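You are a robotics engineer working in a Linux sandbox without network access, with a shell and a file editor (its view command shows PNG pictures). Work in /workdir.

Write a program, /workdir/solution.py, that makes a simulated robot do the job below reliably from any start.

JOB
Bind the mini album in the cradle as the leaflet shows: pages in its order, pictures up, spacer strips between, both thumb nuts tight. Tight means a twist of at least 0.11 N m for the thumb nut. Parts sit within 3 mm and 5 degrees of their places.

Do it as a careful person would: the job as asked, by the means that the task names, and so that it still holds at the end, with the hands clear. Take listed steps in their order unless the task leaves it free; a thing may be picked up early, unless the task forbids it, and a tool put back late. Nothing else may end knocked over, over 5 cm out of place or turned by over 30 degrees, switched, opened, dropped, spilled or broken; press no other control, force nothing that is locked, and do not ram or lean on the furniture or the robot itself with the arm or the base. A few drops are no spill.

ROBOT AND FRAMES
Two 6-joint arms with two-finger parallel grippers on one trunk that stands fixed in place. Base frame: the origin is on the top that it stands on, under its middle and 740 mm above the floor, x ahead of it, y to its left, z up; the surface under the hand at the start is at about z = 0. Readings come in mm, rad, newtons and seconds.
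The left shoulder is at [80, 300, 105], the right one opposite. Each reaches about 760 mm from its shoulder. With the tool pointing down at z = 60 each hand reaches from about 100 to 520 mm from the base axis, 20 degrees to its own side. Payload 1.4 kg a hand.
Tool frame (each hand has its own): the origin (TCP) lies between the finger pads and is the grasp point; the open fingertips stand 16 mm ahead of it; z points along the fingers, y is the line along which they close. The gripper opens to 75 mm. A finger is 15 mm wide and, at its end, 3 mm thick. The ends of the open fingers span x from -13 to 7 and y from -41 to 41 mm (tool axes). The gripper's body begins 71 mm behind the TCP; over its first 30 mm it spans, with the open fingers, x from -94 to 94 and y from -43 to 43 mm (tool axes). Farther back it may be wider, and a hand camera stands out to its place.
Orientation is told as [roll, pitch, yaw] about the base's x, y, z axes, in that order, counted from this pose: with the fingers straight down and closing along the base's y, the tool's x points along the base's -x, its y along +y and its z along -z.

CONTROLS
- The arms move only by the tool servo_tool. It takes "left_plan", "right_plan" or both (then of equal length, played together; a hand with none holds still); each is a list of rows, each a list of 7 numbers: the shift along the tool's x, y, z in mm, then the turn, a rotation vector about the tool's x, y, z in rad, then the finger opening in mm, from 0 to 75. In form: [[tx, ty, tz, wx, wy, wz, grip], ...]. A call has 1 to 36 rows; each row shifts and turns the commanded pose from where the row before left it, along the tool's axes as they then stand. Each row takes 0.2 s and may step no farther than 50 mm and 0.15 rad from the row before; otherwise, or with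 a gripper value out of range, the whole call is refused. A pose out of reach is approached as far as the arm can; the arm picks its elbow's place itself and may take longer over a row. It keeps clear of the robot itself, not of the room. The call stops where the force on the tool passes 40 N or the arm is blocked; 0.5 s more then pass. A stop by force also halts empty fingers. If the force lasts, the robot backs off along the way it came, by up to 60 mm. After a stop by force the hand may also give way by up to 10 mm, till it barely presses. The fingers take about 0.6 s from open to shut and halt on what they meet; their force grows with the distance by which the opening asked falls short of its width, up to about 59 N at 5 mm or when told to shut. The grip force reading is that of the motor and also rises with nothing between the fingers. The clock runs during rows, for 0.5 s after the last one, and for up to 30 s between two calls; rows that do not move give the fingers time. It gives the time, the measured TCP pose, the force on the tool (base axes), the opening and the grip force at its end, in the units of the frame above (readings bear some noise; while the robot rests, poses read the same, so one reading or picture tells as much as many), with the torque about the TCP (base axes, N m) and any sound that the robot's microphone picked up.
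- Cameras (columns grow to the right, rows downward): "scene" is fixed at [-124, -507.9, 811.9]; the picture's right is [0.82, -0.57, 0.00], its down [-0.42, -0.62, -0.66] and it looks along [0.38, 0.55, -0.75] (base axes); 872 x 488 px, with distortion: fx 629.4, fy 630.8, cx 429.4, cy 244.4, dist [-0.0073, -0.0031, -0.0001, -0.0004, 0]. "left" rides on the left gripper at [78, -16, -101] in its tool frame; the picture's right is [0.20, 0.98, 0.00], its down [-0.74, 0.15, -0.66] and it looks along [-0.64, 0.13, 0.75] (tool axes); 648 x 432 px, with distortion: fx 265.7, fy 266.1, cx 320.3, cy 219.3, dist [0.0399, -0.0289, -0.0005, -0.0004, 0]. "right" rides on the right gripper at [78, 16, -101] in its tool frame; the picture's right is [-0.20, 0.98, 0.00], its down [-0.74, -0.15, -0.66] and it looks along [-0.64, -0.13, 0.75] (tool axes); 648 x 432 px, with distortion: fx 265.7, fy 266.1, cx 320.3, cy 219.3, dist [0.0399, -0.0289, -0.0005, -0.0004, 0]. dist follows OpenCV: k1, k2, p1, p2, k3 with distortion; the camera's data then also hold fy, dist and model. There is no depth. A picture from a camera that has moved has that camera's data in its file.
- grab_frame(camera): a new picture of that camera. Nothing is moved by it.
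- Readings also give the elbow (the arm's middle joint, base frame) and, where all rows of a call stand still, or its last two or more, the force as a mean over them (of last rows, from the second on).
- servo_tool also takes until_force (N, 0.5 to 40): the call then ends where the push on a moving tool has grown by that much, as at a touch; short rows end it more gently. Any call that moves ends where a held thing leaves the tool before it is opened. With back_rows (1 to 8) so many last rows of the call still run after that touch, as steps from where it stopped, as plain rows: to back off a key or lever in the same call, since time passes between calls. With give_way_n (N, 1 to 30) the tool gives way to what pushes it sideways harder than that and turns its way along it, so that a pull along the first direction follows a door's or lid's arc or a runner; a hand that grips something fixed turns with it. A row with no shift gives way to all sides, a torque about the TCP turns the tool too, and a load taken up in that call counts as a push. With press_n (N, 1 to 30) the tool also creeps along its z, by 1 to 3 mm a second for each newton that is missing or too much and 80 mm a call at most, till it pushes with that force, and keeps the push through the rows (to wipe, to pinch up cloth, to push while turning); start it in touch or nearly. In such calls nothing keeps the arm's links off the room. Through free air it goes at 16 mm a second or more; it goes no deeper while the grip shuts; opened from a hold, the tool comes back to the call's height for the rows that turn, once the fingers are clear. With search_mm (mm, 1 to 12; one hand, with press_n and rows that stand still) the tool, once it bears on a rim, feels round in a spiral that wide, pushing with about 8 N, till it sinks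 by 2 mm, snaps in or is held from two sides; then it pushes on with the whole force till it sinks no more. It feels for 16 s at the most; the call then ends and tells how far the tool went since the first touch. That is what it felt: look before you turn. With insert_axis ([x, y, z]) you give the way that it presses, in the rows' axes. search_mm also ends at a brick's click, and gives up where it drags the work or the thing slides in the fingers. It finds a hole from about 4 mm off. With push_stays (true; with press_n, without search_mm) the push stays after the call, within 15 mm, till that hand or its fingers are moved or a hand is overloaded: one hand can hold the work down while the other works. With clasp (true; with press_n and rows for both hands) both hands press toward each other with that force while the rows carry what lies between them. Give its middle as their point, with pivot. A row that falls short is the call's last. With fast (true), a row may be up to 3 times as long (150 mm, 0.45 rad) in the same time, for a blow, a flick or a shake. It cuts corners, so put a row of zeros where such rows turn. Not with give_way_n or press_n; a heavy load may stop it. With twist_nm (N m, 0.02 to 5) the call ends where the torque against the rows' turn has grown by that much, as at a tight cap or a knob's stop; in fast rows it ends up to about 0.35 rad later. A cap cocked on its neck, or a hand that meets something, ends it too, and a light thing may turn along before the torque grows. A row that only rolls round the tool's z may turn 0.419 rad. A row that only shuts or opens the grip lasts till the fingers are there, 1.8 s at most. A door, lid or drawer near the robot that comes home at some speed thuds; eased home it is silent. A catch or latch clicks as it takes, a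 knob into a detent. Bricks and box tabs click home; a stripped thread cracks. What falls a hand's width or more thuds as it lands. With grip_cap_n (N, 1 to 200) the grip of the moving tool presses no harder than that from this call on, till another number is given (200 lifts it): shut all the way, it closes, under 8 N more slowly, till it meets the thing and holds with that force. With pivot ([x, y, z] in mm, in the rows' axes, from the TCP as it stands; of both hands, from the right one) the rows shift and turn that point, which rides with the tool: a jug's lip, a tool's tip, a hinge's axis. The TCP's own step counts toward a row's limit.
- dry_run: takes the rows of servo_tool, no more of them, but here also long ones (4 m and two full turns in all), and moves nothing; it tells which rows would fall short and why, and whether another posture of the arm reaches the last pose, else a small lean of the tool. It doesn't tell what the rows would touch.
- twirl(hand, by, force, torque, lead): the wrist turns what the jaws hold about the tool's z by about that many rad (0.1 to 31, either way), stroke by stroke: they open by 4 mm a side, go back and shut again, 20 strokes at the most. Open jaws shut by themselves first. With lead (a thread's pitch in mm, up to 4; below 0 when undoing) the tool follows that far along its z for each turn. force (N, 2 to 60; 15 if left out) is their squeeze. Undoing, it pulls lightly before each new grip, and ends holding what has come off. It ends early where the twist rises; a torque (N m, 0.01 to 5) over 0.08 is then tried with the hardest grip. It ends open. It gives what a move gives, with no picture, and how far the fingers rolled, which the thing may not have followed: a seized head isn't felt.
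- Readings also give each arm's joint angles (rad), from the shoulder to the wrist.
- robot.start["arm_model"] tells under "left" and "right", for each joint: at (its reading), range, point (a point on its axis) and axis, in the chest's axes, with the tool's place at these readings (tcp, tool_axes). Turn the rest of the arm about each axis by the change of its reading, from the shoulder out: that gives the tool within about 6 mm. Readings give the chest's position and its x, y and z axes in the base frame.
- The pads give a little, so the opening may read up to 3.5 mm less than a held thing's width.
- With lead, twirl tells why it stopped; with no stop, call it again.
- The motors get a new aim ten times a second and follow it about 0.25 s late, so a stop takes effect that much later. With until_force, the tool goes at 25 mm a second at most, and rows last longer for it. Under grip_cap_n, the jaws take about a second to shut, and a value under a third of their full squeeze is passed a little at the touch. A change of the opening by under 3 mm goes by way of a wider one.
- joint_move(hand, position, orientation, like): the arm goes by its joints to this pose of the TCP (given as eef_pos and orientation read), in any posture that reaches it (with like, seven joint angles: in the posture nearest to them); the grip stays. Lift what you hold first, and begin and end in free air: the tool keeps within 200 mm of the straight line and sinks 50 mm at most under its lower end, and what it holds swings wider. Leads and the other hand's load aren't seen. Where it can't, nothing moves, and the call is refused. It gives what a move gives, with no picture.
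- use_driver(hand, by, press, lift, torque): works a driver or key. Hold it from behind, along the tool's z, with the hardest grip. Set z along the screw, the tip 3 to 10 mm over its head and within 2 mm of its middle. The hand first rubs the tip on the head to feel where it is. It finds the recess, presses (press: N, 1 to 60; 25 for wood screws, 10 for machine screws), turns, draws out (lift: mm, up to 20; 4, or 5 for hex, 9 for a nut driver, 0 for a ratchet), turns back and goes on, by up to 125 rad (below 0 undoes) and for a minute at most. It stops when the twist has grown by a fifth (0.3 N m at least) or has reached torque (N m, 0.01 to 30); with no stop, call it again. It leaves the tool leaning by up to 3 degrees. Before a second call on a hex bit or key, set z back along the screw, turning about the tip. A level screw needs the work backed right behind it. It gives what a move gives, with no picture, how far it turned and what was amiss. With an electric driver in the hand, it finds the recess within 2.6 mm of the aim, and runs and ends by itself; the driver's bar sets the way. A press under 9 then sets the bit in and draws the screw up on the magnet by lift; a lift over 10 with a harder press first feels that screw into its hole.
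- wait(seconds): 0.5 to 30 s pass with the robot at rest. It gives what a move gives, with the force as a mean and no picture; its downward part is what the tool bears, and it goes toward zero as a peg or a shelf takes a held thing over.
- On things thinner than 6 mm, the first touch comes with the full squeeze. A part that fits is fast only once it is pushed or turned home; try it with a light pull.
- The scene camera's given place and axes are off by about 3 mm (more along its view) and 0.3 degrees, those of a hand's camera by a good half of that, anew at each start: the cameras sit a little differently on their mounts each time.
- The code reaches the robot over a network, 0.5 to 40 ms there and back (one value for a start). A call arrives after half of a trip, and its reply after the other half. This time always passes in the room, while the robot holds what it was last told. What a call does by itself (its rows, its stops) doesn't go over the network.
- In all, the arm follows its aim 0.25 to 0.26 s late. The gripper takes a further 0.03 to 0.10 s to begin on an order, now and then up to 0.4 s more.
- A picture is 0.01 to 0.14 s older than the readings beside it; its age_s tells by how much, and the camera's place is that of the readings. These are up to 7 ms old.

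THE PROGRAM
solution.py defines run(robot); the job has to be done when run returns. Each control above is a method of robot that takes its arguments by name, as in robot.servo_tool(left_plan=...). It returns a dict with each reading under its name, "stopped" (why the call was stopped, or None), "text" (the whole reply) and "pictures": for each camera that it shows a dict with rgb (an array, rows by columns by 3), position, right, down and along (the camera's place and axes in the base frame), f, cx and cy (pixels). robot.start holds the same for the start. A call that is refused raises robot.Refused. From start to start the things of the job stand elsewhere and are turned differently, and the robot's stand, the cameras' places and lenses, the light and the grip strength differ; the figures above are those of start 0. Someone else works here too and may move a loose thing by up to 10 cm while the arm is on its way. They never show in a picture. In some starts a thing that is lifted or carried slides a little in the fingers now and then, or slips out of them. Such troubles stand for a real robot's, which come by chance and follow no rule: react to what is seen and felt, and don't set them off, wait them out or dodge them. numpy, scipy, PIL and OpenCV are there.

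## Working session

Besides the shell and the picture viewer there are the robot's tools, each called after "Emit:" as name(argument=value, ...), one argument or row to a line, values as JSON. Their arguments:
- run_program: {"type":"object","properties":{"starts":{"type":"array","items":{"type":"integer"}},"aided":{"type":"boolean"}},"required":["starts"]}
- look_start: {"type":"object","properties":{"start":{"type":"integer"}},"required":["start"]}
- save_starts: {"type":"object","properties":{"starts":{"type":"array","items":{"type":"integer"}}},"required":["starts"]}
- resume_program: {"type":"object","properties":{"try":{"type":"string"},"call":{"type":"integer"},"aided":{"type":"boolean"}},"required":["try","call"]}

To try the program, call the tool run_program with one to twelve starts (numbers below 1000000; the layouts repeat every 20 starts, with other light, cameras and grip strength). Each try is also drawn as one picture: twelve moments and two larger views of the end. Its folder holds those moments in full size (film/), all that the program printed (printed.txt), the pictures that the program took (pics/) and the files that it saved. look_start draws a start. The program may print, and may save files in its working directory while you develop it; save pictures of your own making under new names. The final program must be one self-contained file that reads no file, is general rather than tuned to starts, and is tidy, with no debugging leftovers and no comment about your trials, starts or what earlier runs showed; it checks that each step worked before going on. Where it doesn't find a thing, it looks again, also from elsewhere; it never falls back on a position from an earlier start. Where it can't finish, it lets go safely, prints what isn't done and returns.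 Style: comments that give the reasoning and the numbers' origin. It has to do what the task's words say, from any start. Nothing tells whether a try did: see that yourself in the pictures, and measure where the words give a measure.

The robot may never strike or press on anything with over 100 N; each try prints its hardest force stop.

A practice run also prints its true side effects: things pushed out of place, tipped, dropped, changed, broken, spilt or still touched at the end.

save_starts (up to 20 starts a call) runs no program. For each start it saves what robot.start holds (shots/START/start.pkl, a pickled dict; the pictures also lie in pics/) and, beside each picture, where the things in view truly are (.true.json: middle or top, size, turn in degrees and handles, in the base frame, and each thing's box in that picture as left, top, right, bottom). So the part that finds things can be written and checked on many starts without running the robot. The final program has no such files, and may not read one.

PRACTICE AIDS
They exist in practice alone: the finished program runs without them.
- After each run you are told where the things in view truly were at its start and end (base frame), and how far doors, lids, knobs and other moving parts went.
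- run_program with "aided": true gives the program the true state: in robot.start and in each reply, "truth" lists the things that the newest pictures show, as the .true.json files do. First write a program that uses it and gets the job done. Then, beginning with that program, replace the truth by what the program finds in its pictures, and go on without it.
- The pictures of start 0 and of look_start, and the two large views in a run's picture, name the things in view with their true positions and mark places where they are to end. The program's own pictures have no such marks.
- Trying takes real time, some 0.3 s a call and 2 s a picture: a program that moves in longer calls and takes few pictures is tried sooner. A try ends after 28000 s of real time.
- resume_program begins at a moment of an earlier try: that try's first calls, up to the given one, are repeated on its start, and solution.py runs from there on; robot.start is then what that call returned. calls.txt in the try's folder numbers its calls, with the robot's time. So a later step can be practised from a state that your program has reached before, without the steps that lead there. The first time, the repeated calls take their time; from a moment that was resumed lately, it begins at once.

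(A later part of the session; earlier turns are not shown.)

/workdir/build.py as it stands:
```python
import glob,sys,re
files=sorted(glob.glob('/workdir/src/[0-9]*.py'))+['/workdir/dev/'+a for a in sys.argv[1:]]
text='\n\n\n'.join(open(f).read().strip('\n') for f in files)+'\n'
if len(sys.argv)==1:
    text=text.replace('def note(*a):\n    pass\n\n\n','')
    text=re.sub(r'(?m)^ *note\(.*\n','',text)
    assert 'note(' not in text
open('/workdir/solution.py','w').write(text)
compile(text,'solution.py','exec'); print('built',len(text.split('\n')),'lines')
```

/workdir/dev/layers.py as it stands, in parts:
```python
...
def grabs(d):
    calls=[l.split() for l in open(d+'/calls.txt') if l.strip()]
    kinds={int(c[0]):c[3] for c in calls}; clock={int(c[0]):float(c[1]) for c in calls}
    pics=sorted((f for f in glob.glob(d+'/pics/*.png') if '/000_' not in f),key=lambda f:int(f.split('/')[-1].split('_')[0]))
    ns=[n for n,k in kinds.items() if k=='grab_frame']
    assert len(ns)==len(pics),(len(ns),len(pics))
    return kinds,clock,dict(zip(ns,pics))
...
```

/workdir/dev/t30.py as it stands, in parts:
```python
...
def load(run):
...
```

Emit:
run_program(
  starts=[224,225,226,227,228,229,230,231,232,233,234,235],
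)

```text
start 224: the program ran to its end; ended at 786 s after 664 calls; force stops 0; side effects: none; picture: runs/066_start224/film.png
truly, at the start (base frame, mm): binding cradle middle [280.0, 70.0, 23.0], turned -90.0 degrees; post cover middle [275.0, -245.0, 42.0], turned -90.0 degrees; spacer strip middle [232.0, -95.0, 22.0], turned -89.0 degrees; album page middle [385.0, 231.0, 23.0], turned -87.0 degrees; spacer strip middle [286.0, -95.0, 22.0], turned -92.0 degrees; album page middle [275.0, 381.0, 23.0], turned -89.0 degrees; spacer strip middle [340.0, -95.0, 22.0], turned -90.0 degrees; album page middle [385.0, 381.0, 23.0], turned -91.0 degrees; spacer strip middle [394.0, -95.0, 22.0], turned -88.0 degrees; album page middle [275.0, 231.0, 23.0], turned -93.0 degrees; spacer strip middle [448.0, -95.0, 22.0], turned -91.0 degrees; patterned cover middle [385.0, -245.0, 22.0], turned -92.0 degrees; thumb nut middle [410.0, 105.0, 14.0], turned 90.0 degrees; thumb nut middle [391.0, 34.0, 14.0], turned -76.0 degrees; drying rest middle [330.0, -245.0, 14.0], turned -90.0 degrees; drying rest middle [330.0, 235.0, 14.0], turned -90.0 degrees
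truly, at the end (base frame, mm): binding cradle middle [280.0, 70.0, 23.0], turned -90.0 degrees; post cover middle [280.0, 70.0, 54.0], turned -90.0 degrees; album page middle [280.0, 66.0, 42.0], turned -91.0 degrees; album page middle [281.0, 65.0, 48.0], turned -91.0 degrees; album page middle [280.0, 65.0, 55.0], turned -91.0 degrees; album page middle [280.0, 65.0, 61.0], turned -91.0 degrees; patterned cover middle [280.0, 69.0, 66.0], turned -91.0 degrees; thumb nut middle [299.0, 105.0, 74.0], turned 78.0 degrees; thumb nut middle [299.0, 35.0, 74.0], turned -75.0 degrees; drying rest middle [330.0, 385.0, 14.0], turned -90.0 degrees; drying rest middle [330.0, -245.0, 14.0], turned -90.0 degrees; drying rest middle [330.0, 235.0, 14.0], turned -90.0 degrees; drying rest middle [340.0, -95.0, 14.0], turned -90.0 degrees; napkin middle [258.0, -682.0, 23.0], its own corners [[278.0, -654.0, 2.0], [309.0, -723.0, 20.0], [333.0, -735.0, 47.0], [165.0, -749.0, 0.0]], 27% lying open; project board middle [340.0, 70.0, 4.0], turned -90.0 degrees; napkin middle [43.0, -669.0, 21.0], its own corners [[53.0, -625.0, 0.0], [96.0, -715.0, 7.0], [-23.0, -782.0, 0.0], [-70.0, -616.0, 0.0]], 35% lying open
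The album is bound and both nuts are tight.

start 225: the program ran to its end; ended at 769 s after 672 calls; force stops 0; side effects: none; picture: runs/066_start225/film.png
truly, at the start (base frame, mm): binding cradle middle [280.0, 70.0, 23.0], turned -90.0 degrees; post cover middle [275.0, -245.0, 42.0], turned -90.0 degrees; spacer strip middle [232.0, -95.0, 22.0], turned -89.0 degrees; album page middle [385.0, 231.0, 23.0], turned -87.0 degrees; spacer strip middle [286.0, -95.0, 22.0], turned -92.0 degrees; album page middle [275.0, 381.0, 23.0], turned -89.0 degrees; spacer strip middle [340.0, -95.0, 22.0], turned -90.0 degrees; album page middle [385.0, 381.0, 23.0], turned -91.0 degrees; spacer strip middle [394.0, -95.0, 22.0], turned -88.0 degrees; album page middle [275.0, 231.0, 23.0], turned -93.0 degrees; spacer strip middle [448.0, -95.0, 22.0], turned -91.0 degrees; patterned cover middle [385.0, -245.0, 22.0], turned -92.0 degrees; thumb nut middle [410.0, 105.0, 14.0], turned 90.0 degrees; thumb nut middle [410.0, 35.0, 14.0], turned 90.0 degrees; drying rest middle [330.0, 235.0, 14.0], turned -90.0 degrees; drying rest middle [330.0, -245.0, 14.0], turned -90.0 degrees
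truly, at the end (base frame, mm): binding cradle middle [280.0, 70.0, 23.0], turned -90.0 degrees; post cover middle [280.0, 70.0, 54.0], turned -91.0 degrees; album page middle [281.0, 65.0, 42.0], turned -91.0 degrees; album page middle [281.0, 65.0, 48.0], turned -91.0 degrees; album page middle [280.0, 66.0, 55.0], turned -91.0 degrees; album page middle [280.0, 65.0, 61.0], turned -92.0 degrees; patterned cover middle [280.0, 69.0, 66.0], turned -91.0 degrees; thumb nut middle [299.0, 35.0, 73.0], turned 53.0 degrees; thumb nut middle [299.0, 105.0, 73.0], turned 58.0 degrees; drying rest middle [330.0, 385.0, 14.0], turned -90.0 degrees; drying rest middle [330.0, -245.0, 14.0], turned -90.0 degrees; drying rest middle [330.0, 235.0, 14.0], turned -90.0 degrees; drying rest middle [340.0, -95.0, 14.0], turned -90.0 degrees; napkin middle [258.0, -682.0, 23.0], its own corners [[278.0, -654.0, 2.0], [309.0, -723.0, 20.0], [333.0, -735.0, 47.0], [165.0, -749.0, 0.0]], 27% lying open; project board middle [340.0, 70.0, 4.0], turned -90.0 degrees; napkin middle [43.0, -669.0, 21.0], its own corners [[53.0, -625.0, 0.0], [96.0, -715.0, 7.0], [-23.0, -782.0, 0.0], [-70.0, -616.0, 0.0]], 35% lying open
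The album is bound and both nuts are tight.

start 226: the program ran to its end; ended at 765 s after 610 calls; force stops 0; side effects: none; picture: runs/066_start226/film.png
truly, at the start (base frame, mm): binding cradle middle [230.0, 20.0, 23.0], turned -90.0 degrees; post cover middle [225.0, -295.0, 42.0], turned -90.0 degrees; spacer strip middle [182.0, -145.0, 22.0], turned -89.0 degrees; album page middle [335.0, 181.0, 23.0], turned -87.0 degrees; spacer strip middle [236.0, -145.0, 22.0], turned -92.0 degrees; album page middle [225.0, 331.0, 23.0], turned -89.0 degrees; spacer strip middle [290.0, -145.0, 22.0], turned -90.0 degrees; album page middle [335.0, 331.0, 23.0], turned -91.0 degrees; spacer strip middle [344.0, -145.0, 22.0], turned -88.0 degrees; album page middle [225.0, 181.0, 23.0], turned -93.0 degrees; spacer strip middle [398.0, -145.0, 22.0], turned -91.0 degrees; patterned cover middle [335.0, -295.0, 22.0], turned -92.0 degrees; thumb nut middle [360.0, 55.0, 14.0], turned 90.0 degrees; thumb nut middle [365.0, 3.0, 14.0], turned -169.0 degrees; drying rest middle [280.0, -295.0, 14.0], turned -90.0 degrees; drying rest middle [280.0, 335.0, 14.0], turned -90.0 degrees
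truly, at the end (base frame, mm): binding cradle middle [230.0, 20.0, 23.0], turned -90.0 degrees; post cover middle [230.0, 20.0, 54.0], turned -90.0 degrees; album page middle [230.0, 15.0, 42.0], turned -90.0 degrees; album page middle [229.0, 15.0, 48.0], turned -90.0 degrees; album page middle [230.0, 15.0, 55.0], turned -90.0 degrees; album page middle [229.0, 15.0, 61.0], turned -90.0 degrees; patterned cover middle [229.0, 19.0, 66.0], turned -90.0 degrees; thumb nut middle [249.0, 55.0, 74.0], turned 66.0 degrees; thumb nut middle [249.0, -15.0, 74.0], turned -155.0 degrees; drying rest middle [280.0, 335.0, 14.0], turned -90.0 degrees; drying rest middle [280.0, -295.0, 14.0], turned -90.0 degrees; drying rest middle [280.0, 185.0, 14.0], turned -90.0 degrees; drying rest middle [290.0, -145.0, 14.0], turned -90.0 degrees; napkin middle [208.0, -732.0, 23.0], its own corners [[228.0, -704.0, 2.0], [259.0, -773.0, 20.0], [283.0, -785.0, 47.0], [115.0, -799.0, 0.0]], 27% lying open; project board middle [290.0, 20.0, 4.0], turned -90.0 degrees; pen pot middle [595.0, -535.0, 49.0], turned 90.0 degrees
The album is bound and both nuts are tight.

start 227: the program ran to its end; ended at 832 s after 698 calls; force stops 0; side effects: none; picture: runs/066_start227/film.png
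truly, at the start (base frame, mm): binding cradle middle [280.0, 20.0, 23.0], turned -90.0 degrees; post cover middle [275.0, -295.0, 42.0], turned -90.0 degrees; spacer strip middle [232.0, -145.0, 22.0], turned -89.0 degrees; album page middle [385.0, 181.0, 23.0], turned -87.0 degrees; spacer strip middle [286.0, -145.0, 22.0], turned -92.0 degrees; album page middle [275.0, 331.0, 23.0], turned -89.0 degrees; spacer strip middle [340.0, -145.0, 22.0], turned -90.0 degrees; album page middle [385.0, 331.0, 23.0], turned -91.0 degrees; spacer strip middle [394.0, -145.0, 22.0], turned -88.0 degrees; album page middle [275.0, 181.0, 23.0], turned -93.0 degrees; spacer strip middle [448.0, -145.0, 22.0], turned -91.0 degrees; patterned cover middle [385.0, -295.0, 22.0], turned -92.0 degrees; thumb nut middle [410.0, 55.0, 14.0], turned 90.0 degrees; thumb nut middle [423.0, -20.0, 14.0], turned 135.0 degrees; drying rest middle [330.0, -295.0, 14.0], turned -90.0 degrees; drying rest middle [330.0, 335.0, 14.0], turned -90.0 degrees
truly, at the end (base frame, mm): binding cradle middle [280.0, 20.0, 23.0], turned -90.0 degrees; post cover middle [280.0, 21.0, 54.0], turned -90.0 degrees; spacer strip middle [300.0, 22.0, 43.0], turned -90.0 degrees; album page middle [280.0, 16.0, 42.0], turned -90.0 degrees; spacer strip middle [299.0, 21.0, 37.0], turned -90.0 degrees; album page middle [280.0, 16.0, 48.0], turned -90.0 degrees; spacer strip middle [299.0, 21.0, 50.0], turned 90.0 degrees; album page middle [280.0, 16.0, 55.0], turned -90.0 degrees; spacer strip middle [299.0, 21.0, 56.0], turned -90.0 degrees; album page middle [280.0, 17.0, 61.0], turned -90.0 degrees; spacer strip middle [300.0, 22.0, 63.0], turned 90.0 degrees; patterned cover middle [281.0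, 22.0, 66.0], turned -91.0 degrees; thumb nut middle [299.0, 56.0, 74.0], turned 85.0 degrees; thumb nut middle [299.0, -14.0, 74.0], turned 157.0 degrees; drying rest middle [330.0, 335.0, 14.0], turned -90.0 degrees; drying rest middle [330.0, -295.0, 14.0], turned -90.0 degrees
Trouble: the album is no longer where it was.
Trouble: the thumb nut is not in sight.
The album is bound and both nuts are tight.

start 228: the program ran to its end; ended at 749 s after 592 calls; force stops 0; side effects: none; picture: runs/066_start228/film.png
truly, at the start (base frame, mm): binding cradle middle [280.0, 70.0, 23.0], turned -90.0 degrees; post cover middle [275.0, -245.0, 42.0], turned -90.0 degrees; spacer strip middle [232.0, -95.0, 22.0], turned -89.0 degrees; album page middle [385.0, 231.0, 23.0], turned -87.0 degrees; spacer strip middle [286.0, -95.0, 22.0], turned -92.0 degrees; album page middle [275.0, 381.0, 23.0], turned -89.0 degrees; spacer strip middle [340.0, -95.0, 22.0], turned -90.0 degrees; album page middle [385.0, 381.0, 23.0], turned -91.0 degrees; spacer strip middle [394.0, -95.0, 22.0], turned -88.0 degrees; album page middle [275.0, 231.0, 23.0], turned -93.0 degrees; spacer strip middle [448.0, -95.0, 22.0], turned -91.0 degrees; patterned cover middle [385.0, -245.0, 22.0], turned -92.0 degrees; thumb nut middle [410.0, 105.0, 14.0], turned 90.0 degrees; thumb nut middle [410.0, 35.0, 14.0], turned 90.0 degrees; drying rest middle [330.0, -245.0, 14.0], turned -90.0 degrees; drying rest middle [330.0, 235.0, 14.0], turned -90.0 degrees
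truly, at the end (base frame, mm): binding cradle middle [280.0, 70.0, 23.0], turned -90.0 degrees; post cover middle [280.0, 70.0, 54.0], turned -90.0 degrees; album page middle [280.0, 65.0, 42.0], turned -91.0 degrees; album page middle [280.0, 65.0, 48.0], turned -91.0 degrees; album page middle [280.0, 65.0, 55.0], turned -91.0 degrees; album page middle [280.0, 65.0, 61.0], turned -91.0 degrees; patterned cover middle [280.0, 69.0, 66.0], turned -91.0 degrees; thumb nut middle [299.0, 35.0, 74.0], turned 67.0 degrees; thumb nut middle [299.0, 105.0, 74.0], turned 73.0 degrees; drying rest middle [330.0, 385.0, 14.0], turned -90.0 degrees; drying rest middle [330.0, -245.0, 14.0], turned -90.0 degrees; drying rest middle [330.0, 235.0, 14.0], turned -90.0 degrees; drying rest middle [340.0, -95.0, 14.0], turned -90.0 degrees; napkin middle [258.0, -682.0, 23.0], its own corners [[278.0, -654.0, 2.0], [309.0, -723.0, 20.0], [333.0, -735.0, 47.0], [165.0, -749.0, 0.0]], 27% lying open; project board middle [340.0, 70.0, 4.0], turned -90.0 degrees; napkin middle [43.0, -669.0, 21.0], its own corners [[53.0, -625.0, 0.0], [96.0, -715.0, 7.0], [-23.0, -782.0, 0.0], [-70.0, -616.0, 0.0]], 35% lying open
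The album is bound and both nuts are tight.

start 229: the program ran to its end; ended at 776 s after 651 calls; force stops 0; side effects: none; picture: runs/066_start229/film.png
truly, at the start (base frame, mm): binding cradle middle [230.0, -30.0, 23.0], turned -90.0 degrees; post cover middle [225.0, -345.0, 42.0], turned -90.0 degrees; spacer strip middle [182.0, -195.0, 22.0], turned -89.0 degrees; album page middle [335.0, 131.0, 23.0], turned -87.0 degrees; spacer strip middle [236.0, -195.0, 22.0], turned -92.0 degrees; album page middle [225.0, 281.0, 23.0], turned -89.0 degrees; spacer strip middle [290.0, -195.0, 22.0], turned -90.0 degrees; album page middle [335.0, 281.0, 23.0], turned -91.0 degrees; spacer strip middle [344.0, -195.0, 22.0], turned -88.0 degrees; album page middle [225.0, 131.0, 23.0], turned -93.0 degrees; spacer strip middle [398.0, -195.0, 22.0], turned -91.0 degrees; patterned cover middle [335.0, -345.0, 22.0], turned -92.0 degrees; thumb nut middle [360.0, 5.0, 14.0], turned 90.0 degrees; thumb nut middle [360.0, -65.0, 14.0], turned 90.0 degrees; drying rest middle [280.0, 285.0, 14.0], turned -90.0 degrees; drying rest middle [280.0, -345.0, 14.0], turned -90.0 degrees
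truly, at the end (base frame, mm): binding cradle middle [230.0, -30.0, 23.0], turned -90.0 degrees; post cover middle [230.0, -29.0, 54.0], turned -90.0 degrees; spacer strip middle [250.0, -29.0, 56.0], turned -90.0 degrees; album page middle [231.0, -34.0, 42.0], turned -90.0 degrees; spacer strip middle [249.0, -30.0, 37.0], turned -90.0 degrees; album page middle [231.0, -34.0, 48.0], turned -90.0 degrees; spacer strip middle [250.0, -29.0, 43.0], turned -90.0 degrees; album page middle [231.0, -34.0, 55.0], turned -90.0 degrees; spacer strip middle [250.0, -29.0, 50.0], turned -90.0 degrees; album page middle [230.0, -33.0, 61.0], turned -90.0 degrees; spacer strip middle [249.0, -29.0, 63.0], turned -90.0 degrees; patterned cover middle [231.0, -29.0, 66.0], turned -90.0 degrees; thumb nut middle [249.0, 6.0, 74.0], turned 67.0 degrees; thumb nut middle [249.0, -64.0, 74.0], turned 104.0 degrees; drying rest middle [280.0, -345.0, 14.0], turned -90.0 degrees; drying rest middle [280.0, 285.0, 14.0], turned -90.0 degrees
The album is bound and both nuts are tight.

start 230: the program ran to its end; ended at 797 s after 664 calls; force stops 0; side effects: none; picture: runs/066_start230/film.png
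truly, at the start (base frame, mm): binding cradle middle [230.0, 20.0, 23.0], turned -90.0 degrees; post cover middle [225.0, -295.0, 42.0], turned -90.0 degrees; spacer strip middle [182.0, -145.0, 22.0], turned -89.0 degrees; album page middle [335.0, 181.0, 23.0], turned -87.0 degrees; spacer strip middle [236.0, -145.0, 22.0], turned -92.0 degrees; album page middle [225.0, 331.0, 23.0], turned -89.0 degrees; spacer strip middle [290.0, -145.0, 22.0], turned -90.0 degrees; album page middle [335.0, 331.0, 23.0], turned -91.0 degrees; spacer strip middle [344.0, -145.0, 22.0], turned -88.0 degrees; album page middle [225.0, 181.0, 23.0], turned -93.0 degrees; spacer strip middle [398.0, -145.0, 22.0], turned -91.0 degrees; patterned cover middle [335.0, -295.0, 22.0], turned -92.0 degrees; thumb nut middle [360.0, 55.0, 14.0], turned 90.0 degrees; thumb nut middle [374.0, -17.0, 14.0], turned 154.0 degrees; drying rest middle [280.0, -295.0, 14.0], turned -90.0 degrees; drying rest middle [280.0, 335.0, 14.0], turned -90.0 degrees
truly, at the end (base frame, mm): binding cradle middle [230.0, 20.0, 23.0], turned -90.0 degrees; post cover middle [230.0, 20.0, 54.0], turned -91.0 degrees; album page middle [230.0, 15.0, 42.0], turned -91.0 degrees; spacer strip middle [248.0, 20.0, 37.0], turned -91.0 degrees; album page middle [230.0, 16.0, 48.0], turned -91.0 degrees; spacer strip middle [249.0, 20.0, 43.0], turned -91.0 degrees; album page middle [229.0, 15.0, 55.0], turned -91.0 degrees; album page middle [229.0, 15.0, 61.0], turned -91.0 degrees; patterned cover middle [229.0, 19.0, 66.0], turned -91.0 degrees; thumb nut middle [249.0, 55.0, 73.0], turned 66.0 degrees; thumb nut middle [248.0, -15.0, 73.0], turned 167.0 degrees; drying rest middle [280.0, 335.0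, 14.0], turned -90.0 degrees; drying rest middle [280.0, -295.0, 14.0], turned -90.0 degrees; drying rest middle [280.0, 185.0, 14.0], turned -90.0 degrees; drying rest middle [290.0, -145.0, 14.0], turned -90.0 degrees; napkin middle [208.0, -732.0, 23.0], its own corners [[228.0, -704.0, 2.0], [259.0, -773.0, 20.0], [283.0, -785.0, 47.0], [115.0, -799.0, 0.0]], 27% lying open
The album is bound and both nuts are tight.

start 231: the program ran to its end; ended at 777 s after 594 calls; force stops 0; side effects: none; picture: runs/066_start231/film.png
truly, at the start (base frame, mm): binding cradle middle [230.0, 20.0, 23.0], turned -90.0 degrees; post cover middle [225.0, -295.0, 42.0], turned -90.0 degrees; spacer strip middle [182.0, -145.0, 22.0], turned -89.0 degrees; album page middle [335.0, 181.0, 23.0], turned -87.0 degrees; spacer strip middle [236.0, -145.0, 22.0], turned -92.0 degrees; album page middle [225.0, 331.0, 23.0], turned -89.0 degrees; spacer strip middle [290.0, -145.0, 22.0], turned -90.0 degrees; album page middle [335.0, 331.0, 23.0], turned -91.0 degrees; spacer strip middle [344.0, -145.0, 22.0], turned -88.0 degrees; album page middle [225.0, 181.0, 23.0], turned -93.0 degrees; spacer strip middle [398.0, -145.0, 22.0], turned -91.0 degrees; patterned cover middle [335.0, -295.0, 22.0], turned -92.0 degrees; thumb nut middle [360.0, 55.0, 14.0], turned 90.0 degrees; thumb nut middle [360.0, -15.0, 14.0], turned 90.0 degrees; drying rest middle [280.0, 335.0, 14.0], turned -90.0 degrees; drying rest middle [280.0, -295.0, 14.0], turned -90.0 degrees
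truly, at the end (base frame, mm): binding cradle middle [230.0, 20.0, 23.0], turned -90.0 degrees; post cover middle [230.0, 20.0, 54.0], turned -90.0 degrees; album page middle [230.0, 14.0, 42.0], turned -90.0 degrees; spacer strip middle [249.0, 19.0, 43.0], turned -89.0 degrees; album page middle [230.0, 14.0, 48.0], turned -90.0 degrees; spacer strip middle [249.0, 19.0, 50.0], turned -90.0 degrees; album page middle [230.0, 15.0, 55.0], turned -90.0 degrees; spacer strip middle [249.0, 19.0, 37.0], turned 90.0 degrees; album page middle [230.0, 14.0, 61.0], turned -90.0 degrees; patterned cover middle [230.0, 19.0, 66.0], turned -90.0 degrees; thumb nut middle [248.0, -15.0, 74.0], turned 71.0 degrees; thumb nut middle [249.0, 55.0, 74.0], turned 72.0 degrees; drying rest middle [280.0, 335.0, 14.0], turned -90.0 degrees; drying rest middle [280.0, -295.0, 14.0], turned -90.0 degrees; drying rest middle [280.0, 185.0, 14.0], turned -90.0 degrees; drying rest middle [290.0, -145.0, 14.0], turned -90.0 degrees
The album is bound and both nuts are tight.

start 232: the program ran to its end; ended at 758 s after 598 calls; force stops 0; side effects: none; picture: runs/066_start232/film.png
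truly, at the start (base frame, mm): binding cradle middle [240.0, 9.0, 23.0], turned 165.0 degrees; post cover middle [225.0, -295.0, 42.0], turned -90.0 degrees; spacer strip middle [182.0, -145.0, 22.0], turned -89.0 degrees; album page middle [335.0, 181.0, 23.0], turned -87.0 degrees; spacer strip middle [236.0, -145.0, 22.0], turned -92.0 degrees; album page middle [225.0, 331.0, 23.0], turned -89.0 degrees; spacer strip middle [290.0, -145.0, 22.0], turned -90.0 degrees; album page middle [335.0, 331.0, 23.0], turned -91.0 degrees; spacer strip middle [344.0, -145.0, 22.0], turned -88.0 degrees; album page middle [225.0, 181.0, 23.0], turned -93.0 degrees; spacer strip middle [398.0, -145.0, 22.0], turned -91.0 degrees; patterned cover middle [335.0, -295.0, 22.0], turned -92.0 degrees; thumb nut middle [360.0, 55.0, 14.0], turned 90.0 degrees; thumb nut middle [360.0, -15.0, 14.0], turned 90.0 degrees; drying rest middle [280.0, 335.0, 14.0], turned -90.0 degrees; drying rest middle [280.0, -295.0, 14.0], turned -90.0 degrees
truly, at the end (base frame, mm): binding cradle middle [240.0, 9.0, 23.0], turned 165.0 degrees; post cover middle [240.0, 9.0, 54.0], turned -15.0 degrees; spacer strip middle [245.0, 28.0, 56.0], turned -16.0 degrees; album page middle [244.0, 8.0, 42.0], turned -16.0 degrees; spacer strip middle [245.0, 27.0, 43.0], turned -15.0 degrees; album page middle [244.0, 8.0, 48.0], turned -15.0 degrees; spacer strip middle [244.0, 27.0, 37.0], turned -15.0 degrees; album page middle [244.0, 8.0, 55.0], turned -15.0 degrees; spacer strip middle [244.0, 27.0, 50.0], turned -16.0 degrees; album page middle [244.0, 7.0, 61.0], turned -16.0 degrees; spacer strip middle [245.0, 27.0, 63.0], turned 164.0 degrees; patterned cover middle [240.0, 9.0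, 66.0], turned -16.0 degrees; thumb nut middle [279.0, 18.0, 74.0], turned 69.0 degrees; thumb nut middle [212.0, 36.0, 74.0], turned 77.0 degrees; drying rest middle [280.0, 335.0, 14.0], turned -90.0 degrees; drying rest middle [280.0, -295.0, 14.0], turned -90.0 degrees
The album is bound and both nuts are tight.

start 233: the program ran to its end; ended at 723 s after 592 calls; force stops 0; side effects: none; picture: runs/066_start233/film.png
truly, at the start (base frame, mm): binding cradle middle [266.0, 68.0, 23.0], turned -67.0 degrees; post cover middle [275.0, -245.0, 42.0], turned -90.0 degrees; spacer strip middle [232.0, -95.0, 22.0], turned -89.0 degrees; album page middle [385.0, 231.0, 23.0], turned -87.0 degrees; spacer strip middle [286.0, -95.0, 22.0], turned -92.0 degrees; album page middle [275.0, 381.0, 23.0], turned -89.0 degrees; spacer strip middle [340.0, -95.0, 22.0], turned -90.0 degrees; album page middle [385.0, 381.0, 23.0], turned -91.0 degrees; spacer strip middle [394.0, -95.0, 22.0], turned -88.0 degrees; album page middle [275.0, 231.0, 23.0], turned -93.0 degrees; spacer strip middle [448.0, -95.0, 22.0], turned -91.0 degrees; patterned cover middle [385.0, -245.0, 22.0], turned -92.0 degrees; thumb nut middle [410.0, 105.0, 14.0], turned 90.0 degrees; thumb nut middle [421.0, 45.0, 14.0], turned -172.0 degrees; drying rest middle [330.0, 235.0, 14.0], turned -90.0 degrees; drying rest middle [330.0, -245.0, 14.0], turned -90.0 degrees
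truly, at the end (base frame, mm): binding cradle middle [266.0, 68.0, 23.0], turned -67.0 degrees; post cover middle [266.0, 68.0, 54.0], turned -67.0 degrees; album page middle [268.0, 63.0, 42.0], turned -68.0 degrees; album page middle [268.0, 63.0, 48.0], turned -68.0 degrees; album page middle [268.0, 64.0, 55.0], turned -68.0 degrees; album page middle [267.0, 63.0, 61.0], turned -68.0 degrees; patterned cover middle [266.0, 67.0, 66.0], turned -68.0 degrees; thumb nut middle [297.0, 43.0, 73.0], turned 64.0 degrees; thumb nut middle [270.0, 107.0, 73.0], turned 169.0 degrees; drying rest middle [330.0, 385.0, 14.0], turned -90.0 degrees; drying rest middle [330.0, -245.0, 14.0], turned -90.0 degrees; drying rest middle [330.0, 235.0, 14.0], turned -90.0 degrees; drying rest middle [340.0, -95.0, 14.0], turned -90.0 degrees; napkin middle [258.0, -682.0, 23.0], its own corners [[278.0, -654.0, 2.0], [309.0, -723.0, 20.0], [333.0, -735.0, 47.0], [165.0, -749.0, 0.0]], 27% lying open; project board middle [340.0, 70.0, 4.0], turned -90.0 degrees; napkin middle [43.0, -669.0, 21.0], its own corners [[53.0, -625.0, 0.0], [96.0, -715.0, 7.0], [-23.0, -782.0, 0.0], [-70.0, -616.0, 0.0]], 35% lying open
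The album is bound and both nuts are tight.

start 234: the program ran to its end; ended at 807 s after 666 calls; force stops 0; side effects: none; picture: runs/066_start234/film.png
truly, at the start (base frame, mm): binding cradle middle [230.0, 20.0, 23.0], turned -90.0 degrees; post cover middle [225.0, -295.0, 42.0], turned -90.0 degrees; spacer strip middle [182.0, -145.0, 22.0], turned -89.0 degrees; album page middle [335.0, 181.0, 23.0], turned -87.0 degrees; spacer strip middle [236.0, -145.0, 22.0], turned -92.0 degrees; album page middle [225.0, 331.0, 23.0], turned -89.0 degrees; spacer strip middle [290.0, -145.0, 22.0], turned -90.0 degrees; album page middle [335.0, 331.0, 23.0], turned -91.0 degrees; spacer strip middle [344.0, -145.0, 22.0], turned -88.0 degrees; album page middle [225.0, 181.0, 23.0], turned -93.0 degrees; spacer strip middle [398.0, -145.0, 22.0], turned -91.0 degrees; patterned cover middle [335.0, -295.0, 22.0], turned -92.0 degrees; thumb nut middle [360.0, 55.0, 14.0], turned 90.0 degrees; thumb nut middle [342.0, -3.0, 14.0], turned -89.0 degrees; drying rest middle [280.0, -295.0, 14.0], turned -90.0 degrees; drying rest middle [280.0, 335.0, 14.0], turned -90.0 degrees
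truly, at the end (base frame, mm): binding cradle middle [230.0, 20.0, 23.0], turned -90.0 degrees; post cover middle [230.0, 20.0, 54.0], turned -91.0 degrees; album page middle [230.0, 14.0, 42.0], turned -90.0 degrees; album page middle [230.0, 15.0, 48.0], turned -91.0 degrees; album page middle [230.0, 15.0, 55.0], turned -91.0 degrees; album page middle [229.0, 15.0, 61.0], turned -91.0 degrees; patterned cover middle [229.0, 19.0, 66.0], turned -91.0 degrees; thumb nut middle [248.0, -15.0, 74.0], turned 70.0 degrees; thumb nut middle [249.0, 55.0, 74.0], turned -106.0 degrees; drying rest middle [280.0, 335.0, 14.0], turned -90.0 degrees; drying rest middle [280.0, -295.0, 14.0], turned -90.0 degrees; drying rest middle [280.0, 185.0, 14.0], turned -90.0 degrees; drying rest middle [290.0, -145.0, 14.0], turned -90.0 degrees; napkin middle [208.0, -732.0, 23.0], its own corners [[228.0, -704.0, 2.0], [259.0, -773.0, 20.0], [283.0, -785.0, 47.0], [115.0, -799.0, 0.0]], 27% lying open; project board middle [290.0, 20.0, 4.0], turned -90.0 degrees; pen pot middle [595.0, -535.0, 49.0], turned 90.0 degrees
The album is bound and both nuts are tight.

start 235: the program ran to its end; ended at 749 s after 588 calls; force stops 0; side effects: none; picture: runs/066_start235/film.png
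truly, at the start (base frame, mm): binding cradle middle [234.0, 51.0, 23.0], turned 12.0 degrees; post cover middle [225.0, -245.0, 42.0], turned -90.0 degrees; spacer strip middle [182.0, -95.0, 22.0], turned -89.0 degrees; album page middle [335.0, 231.0, 23.0], turned -87.0 degrees; spacer strip middle [236.0, -95.0, 22.0], turned -92.0 degrees; album page middle [225.0, 381.0, 23.0], turned -89.0 degrees; spacer strip middle [290.0, -95.0, 22.0], turned -90.0 degrees; album page middle [335.0, 381.0, 23.0], turned -91.0 degrees; spacer strip middle [344.0, -95.0, 22.0], turned -88.0 degrees; album page middle [225.0, 231.0, 23.0], turned -93.0 degrees; spacer strip middle [398.0, -95.0, 22.0], turned -91.0 degrees; patterned cover middle [335.0, -245.0, 22.0], turned -92.0 degrees; thumb nut middle [360.0, 105.0, 14.0], turned 90.0 degrees; thumb nut middle [360.0, 35.0, 14.0], turned 90.0 degrees; drying rest middle [280.0, -245.0, 14.0], turned -90.0 degrees; drying rest middle [280.0, 235.0, 14.0], turned -90.0 degrees
truly, at the end (base frame, mm): binding cradle middle [234.0, 51.0, 23.0], turned 12.0 degrees; post cover middle [234.0, 51.0, 54.0], turned -168.0 degrees; spacer strip middle [238.0, 32.0, 50.0], turned -168.0 degrees; album page middle [230.0, 50.0, 42.0], turned -168.0 degrees; spacer strip middle [238.0, 33.0, 37.0], turned -168.0 degrees; album page middle [230.0, 50.0, 48.0], turned -168.0 degrees; spacer strip middle [238.0, 32.0, 56.0], turned -168.0 degrees; album page middle [230.0, 50.0, 55.0], turned -168.0 degrees; spacer strip middle [239.0, 32.0, 43.0], turned -168.0 degrees; album page middle [230.0, 50.0, 61.0], turned -168.0 degrees; patterned cover middle [234.0, 50.0, 66.0], turned -168.0 degrees; thumb nut middle [273.0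, 40.0, 74.0], turned 77.0 degrees; thumb nut middle [204.0, 25.0, 74.0], turned 81.0 degrees; drying rest middle [280.0, 385.0, 14.0], turned -90.0 degrees; drying rest middle [280.0, -245.0, 14.0], turned -90.0 degrees; drying rest middle [280.0, 235.0, 14.0], turned -90.0 degrees
The album is bound and both nuts are tight.
```

```bash
cd /workdir; export PYTHONPATH=$PYTHONPATH:/workdir/dev; cat dev/layers.py; python dev/layers.py 066 /tmp/l.png 224 225 226 227 228 229 230 231 232 233 234 235; ls runs/066_start227 runs/066_start227/film; ls runs/066_start227/pics | wc -l; cat runs/066_start227/printed.txt; grep -il "thud\|click\|crack" runs/066_start*/calls.txt runs/066_start*/printed.txt
```

```text
"""python dev/layers.py RUN out.png start... : one row a try, one tile for each picture taken right after a part was let go."""
import sys,glob,json,cv2,numpy as np
from PIL import Image
def grabs(d):
    calls=[l.split() for l in open(d+'/calls.txt') if l.strip()]
    kinds={int(c[0]):c[3] for c in calls}; clock={int(c[0]):float(c[1]) for c in calls}
    pics=sorted((f for f in glob.glob(d+'/pics/*.png') if '/000_' not in f),key=lambda f:int(f.split('/')[-1].split('_')[0]))
    ns=[n for n,k in kinds.items() if k=='grab_frame']
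    assert len(ns)==len(pics),(len(ns),len(pics))
    return kinds,clock,dict(zip(ns,pics))
if __name__=='__main__':
    run,out,starts=sys.argv[1],sys.argv[2],sys.argv[3:]
    rows=[]; N=13; S=118
    for s in starts:
        kinds,clock,pics=grabs(f'/workdir/runs/{run}_start{s}')
        tiles=[]
        for n,f in pics.items():
            if n>25 and all(kinds.get(n-i)=='servo_tool' for i in(1,2,3)):
                j=json.load(open(f[:-3]+'json'))
                if not 195<j['position'][2]<232: continue
                im=np.array(Image.open(f).convert('RGB'))[::-1,::-1]
                t=cv2.resize(im[170:420,205:455],(S,S),interpolation=cv2.INTER_AREA)
                cv2.putText(t,str(n),(2,S-4),0,.35,(255,255,0),1)
                tiles.append(t)
        print(s,len(tiles))
        if len(tiles)>N: tiles=tiles[:N-1]+tiles[-1:]
        r=np.hstack(tiles+[np.zeros((S,S,3),np.uint8)]*(N-len(tiles))); cv2.putText(r,s,(2,14),0,.5,(0,255,0),2); rows.append(r)
    Image.fromarray(np.vstack(rows)).save(out)
224 16
225 22
226 23
227 27
228 16
229 17
230 17
231 17
232 28
233 34
234 16
235 16
runs/066_start227:
calls.txt
film
film.png
pics
printed.txt
solution.py

runs/066_start227/film:
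00_0s.png
01_52s.png
02_94s.png
03_119s.png
04_154s.png
05_195s.png
06_274s.png
07_339s.png
08_418s.png
09_519s.png
10_726s.png
11_832s.png
574
Trouble: the album is no longer where it was.
Trouble: the thumb nut is not in sight.
The album is bound and both nuts are tight.
```

View /tmp/l.png

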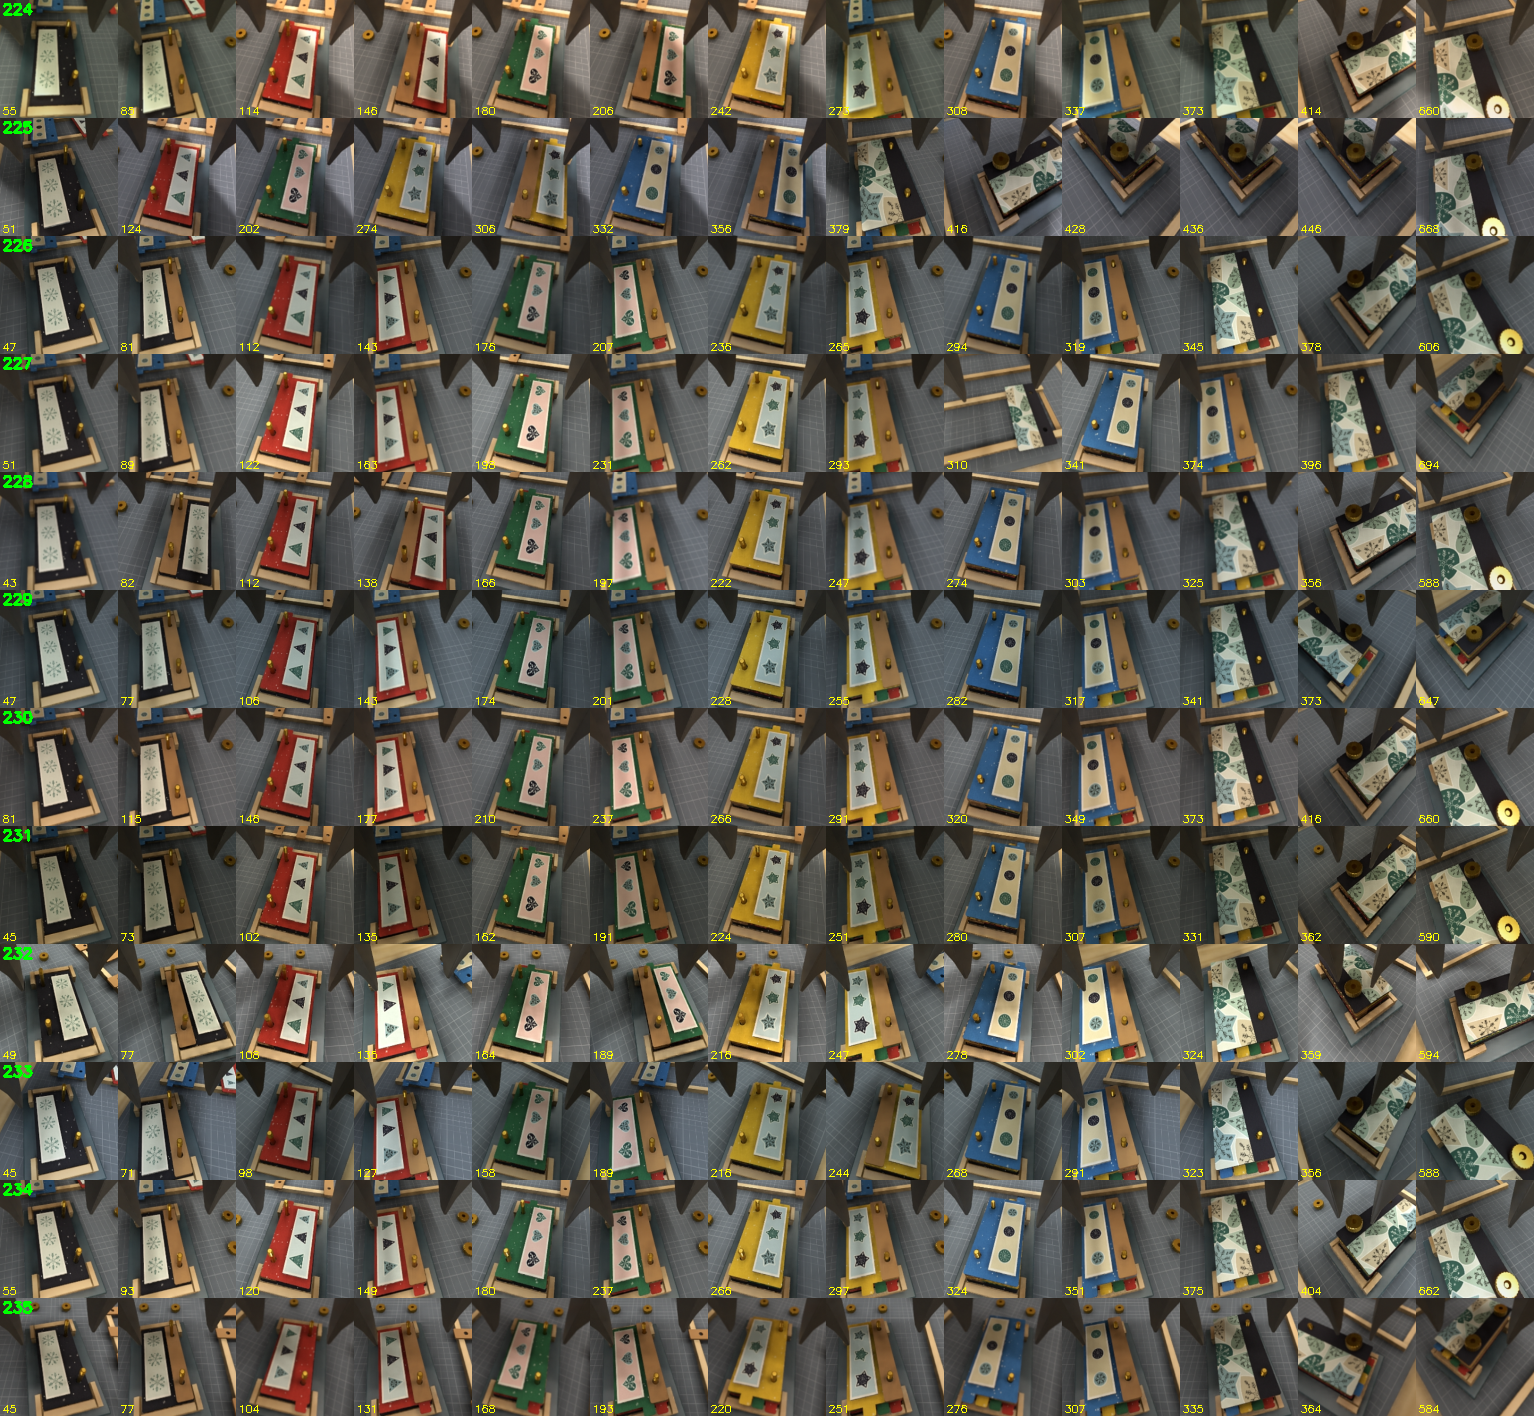

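```bash
cd /workdir; export PYTHONPATH=$PYTHONPATH:/workdir/dev; cat > /tmp/b.py <<'E'
import sys,json,cv2,numpy as np
from PIL import Image
from layers import grabs
d,lo,hi,out=sys.argv[1],int(sys.argv[2]),int(sys.argv[3]),sys.argv[4]
full=len(sys.argv)>5
kinds,clock,pics=grabs('/workdir/runs/'+d)
T=[]
for n,f in pics.items():
    if lo<=n<=hi:
        j=json.load(open(f[:-3]+'json'))
        im=np.array(Image.open(f).convert('RGB'))[::-1,::-1]
        t=cv2.resize(im if full else im[100:420,85:565],(390,260),interpolation=cv2.INTER_AREA)
        t=(t*1.3).clip(0,255).astype(np.uint8)
        cv2.putText(t,f"{n} {f.split('_')[-1][:-4]} {clock[n]:.0f}s",(2,252),0,.5,(255,255,0),1)
        print(n,clock[n],np.round(j['position']),f.split('/')[-1])
        T.append(t)
while len(T)%4: T.append(np.zeros_like(T[0]))
Image.fromarray(np.vstack([np.hstack(T[k:k+4]) for k in range(0,len(T),4)])).save(out)
E
python /tmp/b.py 066_start227 293 330 /tmp/b.png
```

```text
293 322.7 [288. -60. 208.] 324_right.png
297 330.8 [260. 269. 165.] 328_left.png
299 332.7 [260. 268. 135.] 330_left.png
301 333.5 [259. 268. 131.] 332_left.png
304 336.1 [260. 266. 148.] 335_left.png
306 338.9 [199. 102. 206.] 338_left.png
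310 346.9 [ 325. -385.  228.] 342_right.png
312 348.4 [ 328. -255.  228.] 344_right.png
314 349.8 [ 330. -142.  230.] 346_right.png
317 357.1 [317. 425. 236.] 350_left.png
319 359.1 [321. 295. 235.] 352_left.png
321 360.8 [322. 180. 238.] 354_left.png
323 368.2 [201. 104. 208.] 356_left.png
325 369.9 [261. 103. 196.] 358_left.png
327 370.9 [263. 103. 192.] 360_left.png
329 372.4 [264. 102. 192.] 362_left.png
```

View /tmp/b.png

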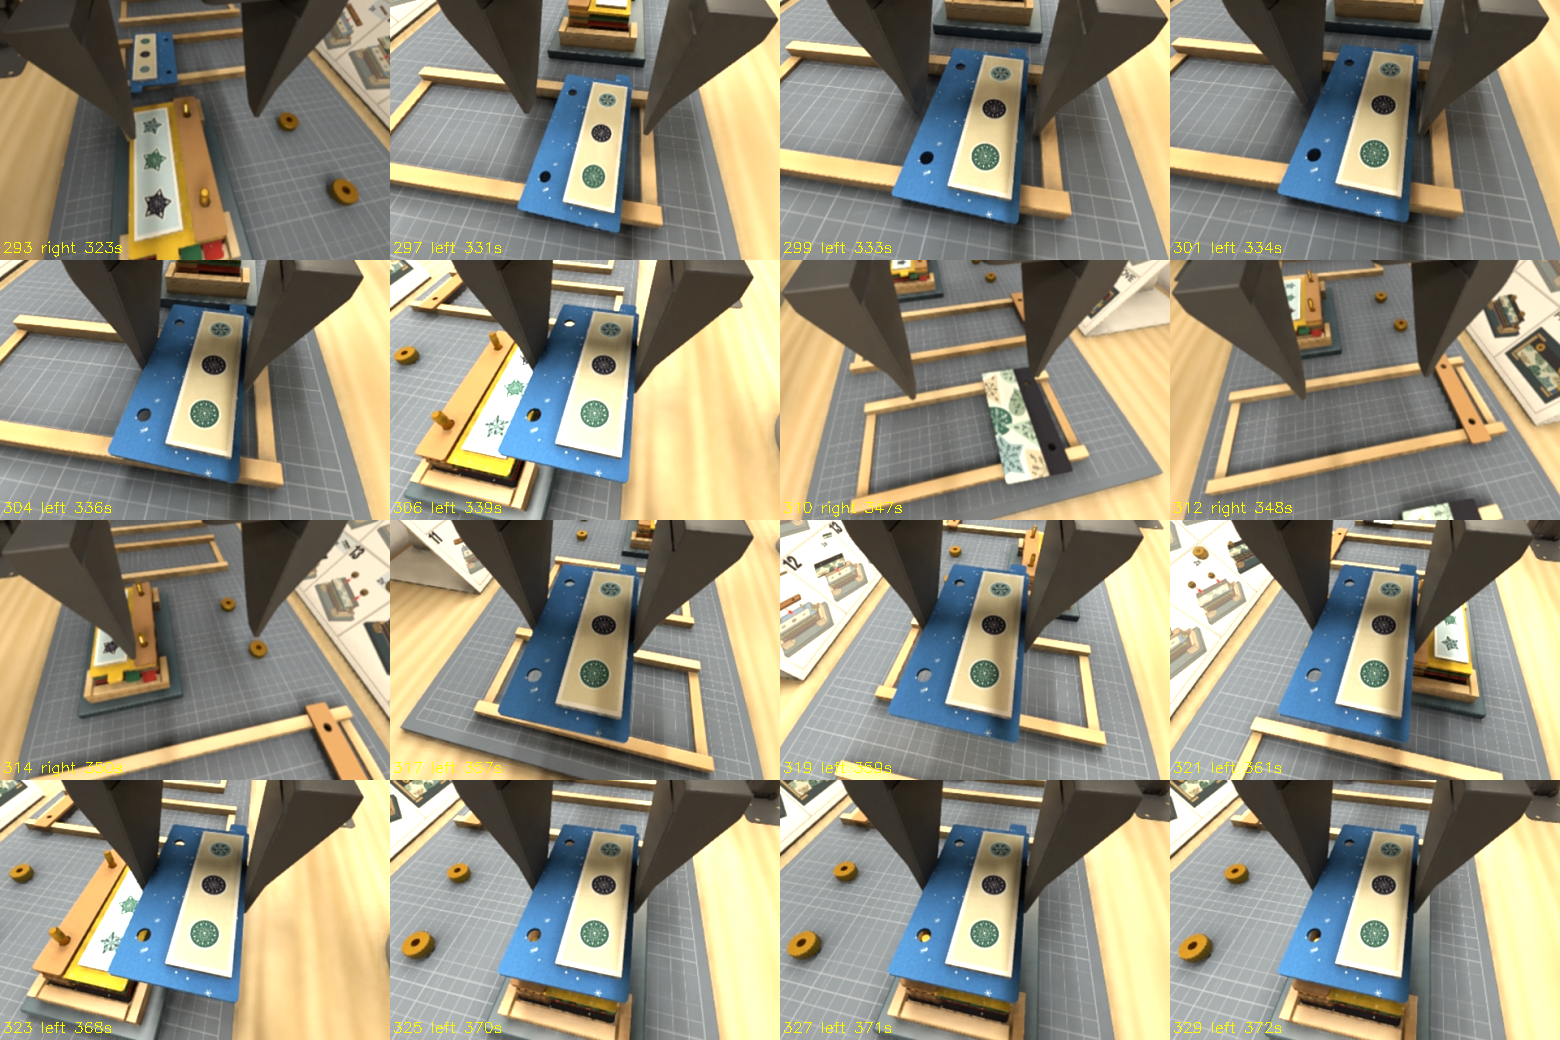

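```bash
cd /workdir; cat dev/run0.py; python build.py hooks.py run0.py; cat dev/margins.py
```

```text
_run = run
_init = Job.__init__
def _keep(self, robot):
    global JOB
    _init(self, robot); JOB = self
Job.__init__ = _keep
def run(robot):
    global ROBOT
    ROBOT = Counting(robot)
    try:
        _run(ROBOT)
    except Exception:
        print(traceback.format_exc()[-600:])
    save_state(JOB, 'end')
    save_log()
built 2014 lines
import glob,re,sys,collections,numpy as np
D=collections.defaultdict(list)
for run in sys.argv[1:]:
    for f in sorted(glob.glob(f'/workdir/runs/{run}_start*/notes.txt')):
        tag=f.split('/')[-2]; seen=collections.Counter()
        for l in open(f):
            m=re.match(r'#(\d+) c(\d+) \d+s (.*)',l)
            if not m: continue
            i,c,t=m.groups()
            kind=lambda n:'page' if 'page' in n else n
            if k:=re.match(r'search (.*?) (\d\.\d\d) ',t):
                seen[i,k[1]]+=1
                if k[1]=='cradle' and seen[i,k[1]]>1: continue
                D['search '+kind(k[1])].append((float(k[2]),tag,i))
            elif k:=re.match(r'(lying|held) (.*?) (True|False) (\d\.\d\d) (\d+)',t): D[k[1]+' '+kind(k[2])].append((float(k[4]),tag,i))
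            elif k:=re.match(r'cradle (\d\.\d\d) (\d+)',t): D['cradle'].append((float(k[1]),tag,i))
            elif k:=re.match(r'album (True|False) (\d\.\d\d)',t): D['album'].append((float(k[2]),tag,i))
            elif k:=re.match(r'seated (\d\.\d\d)',t): D['seated'].append((float(k[1]),tag,i))
            elif k:=re.match(r'nut (True|False) \d (\d\.\d\d)',t): D['nut'].append((float(k[2]),tag,i))
for k,v in sorted(D.items()):
    v.sort(); a=np.array([x[0] for x in v]); print(f'{k:24s} n={len(v):5d} med {np.median(a):.2f} p5 {np.percentile(a,5):.2f} low',' '.join(f'{x[0]:.2f}@{x[1].replace("_start","/")}#{x[2]}' for x in v[:5]))
```

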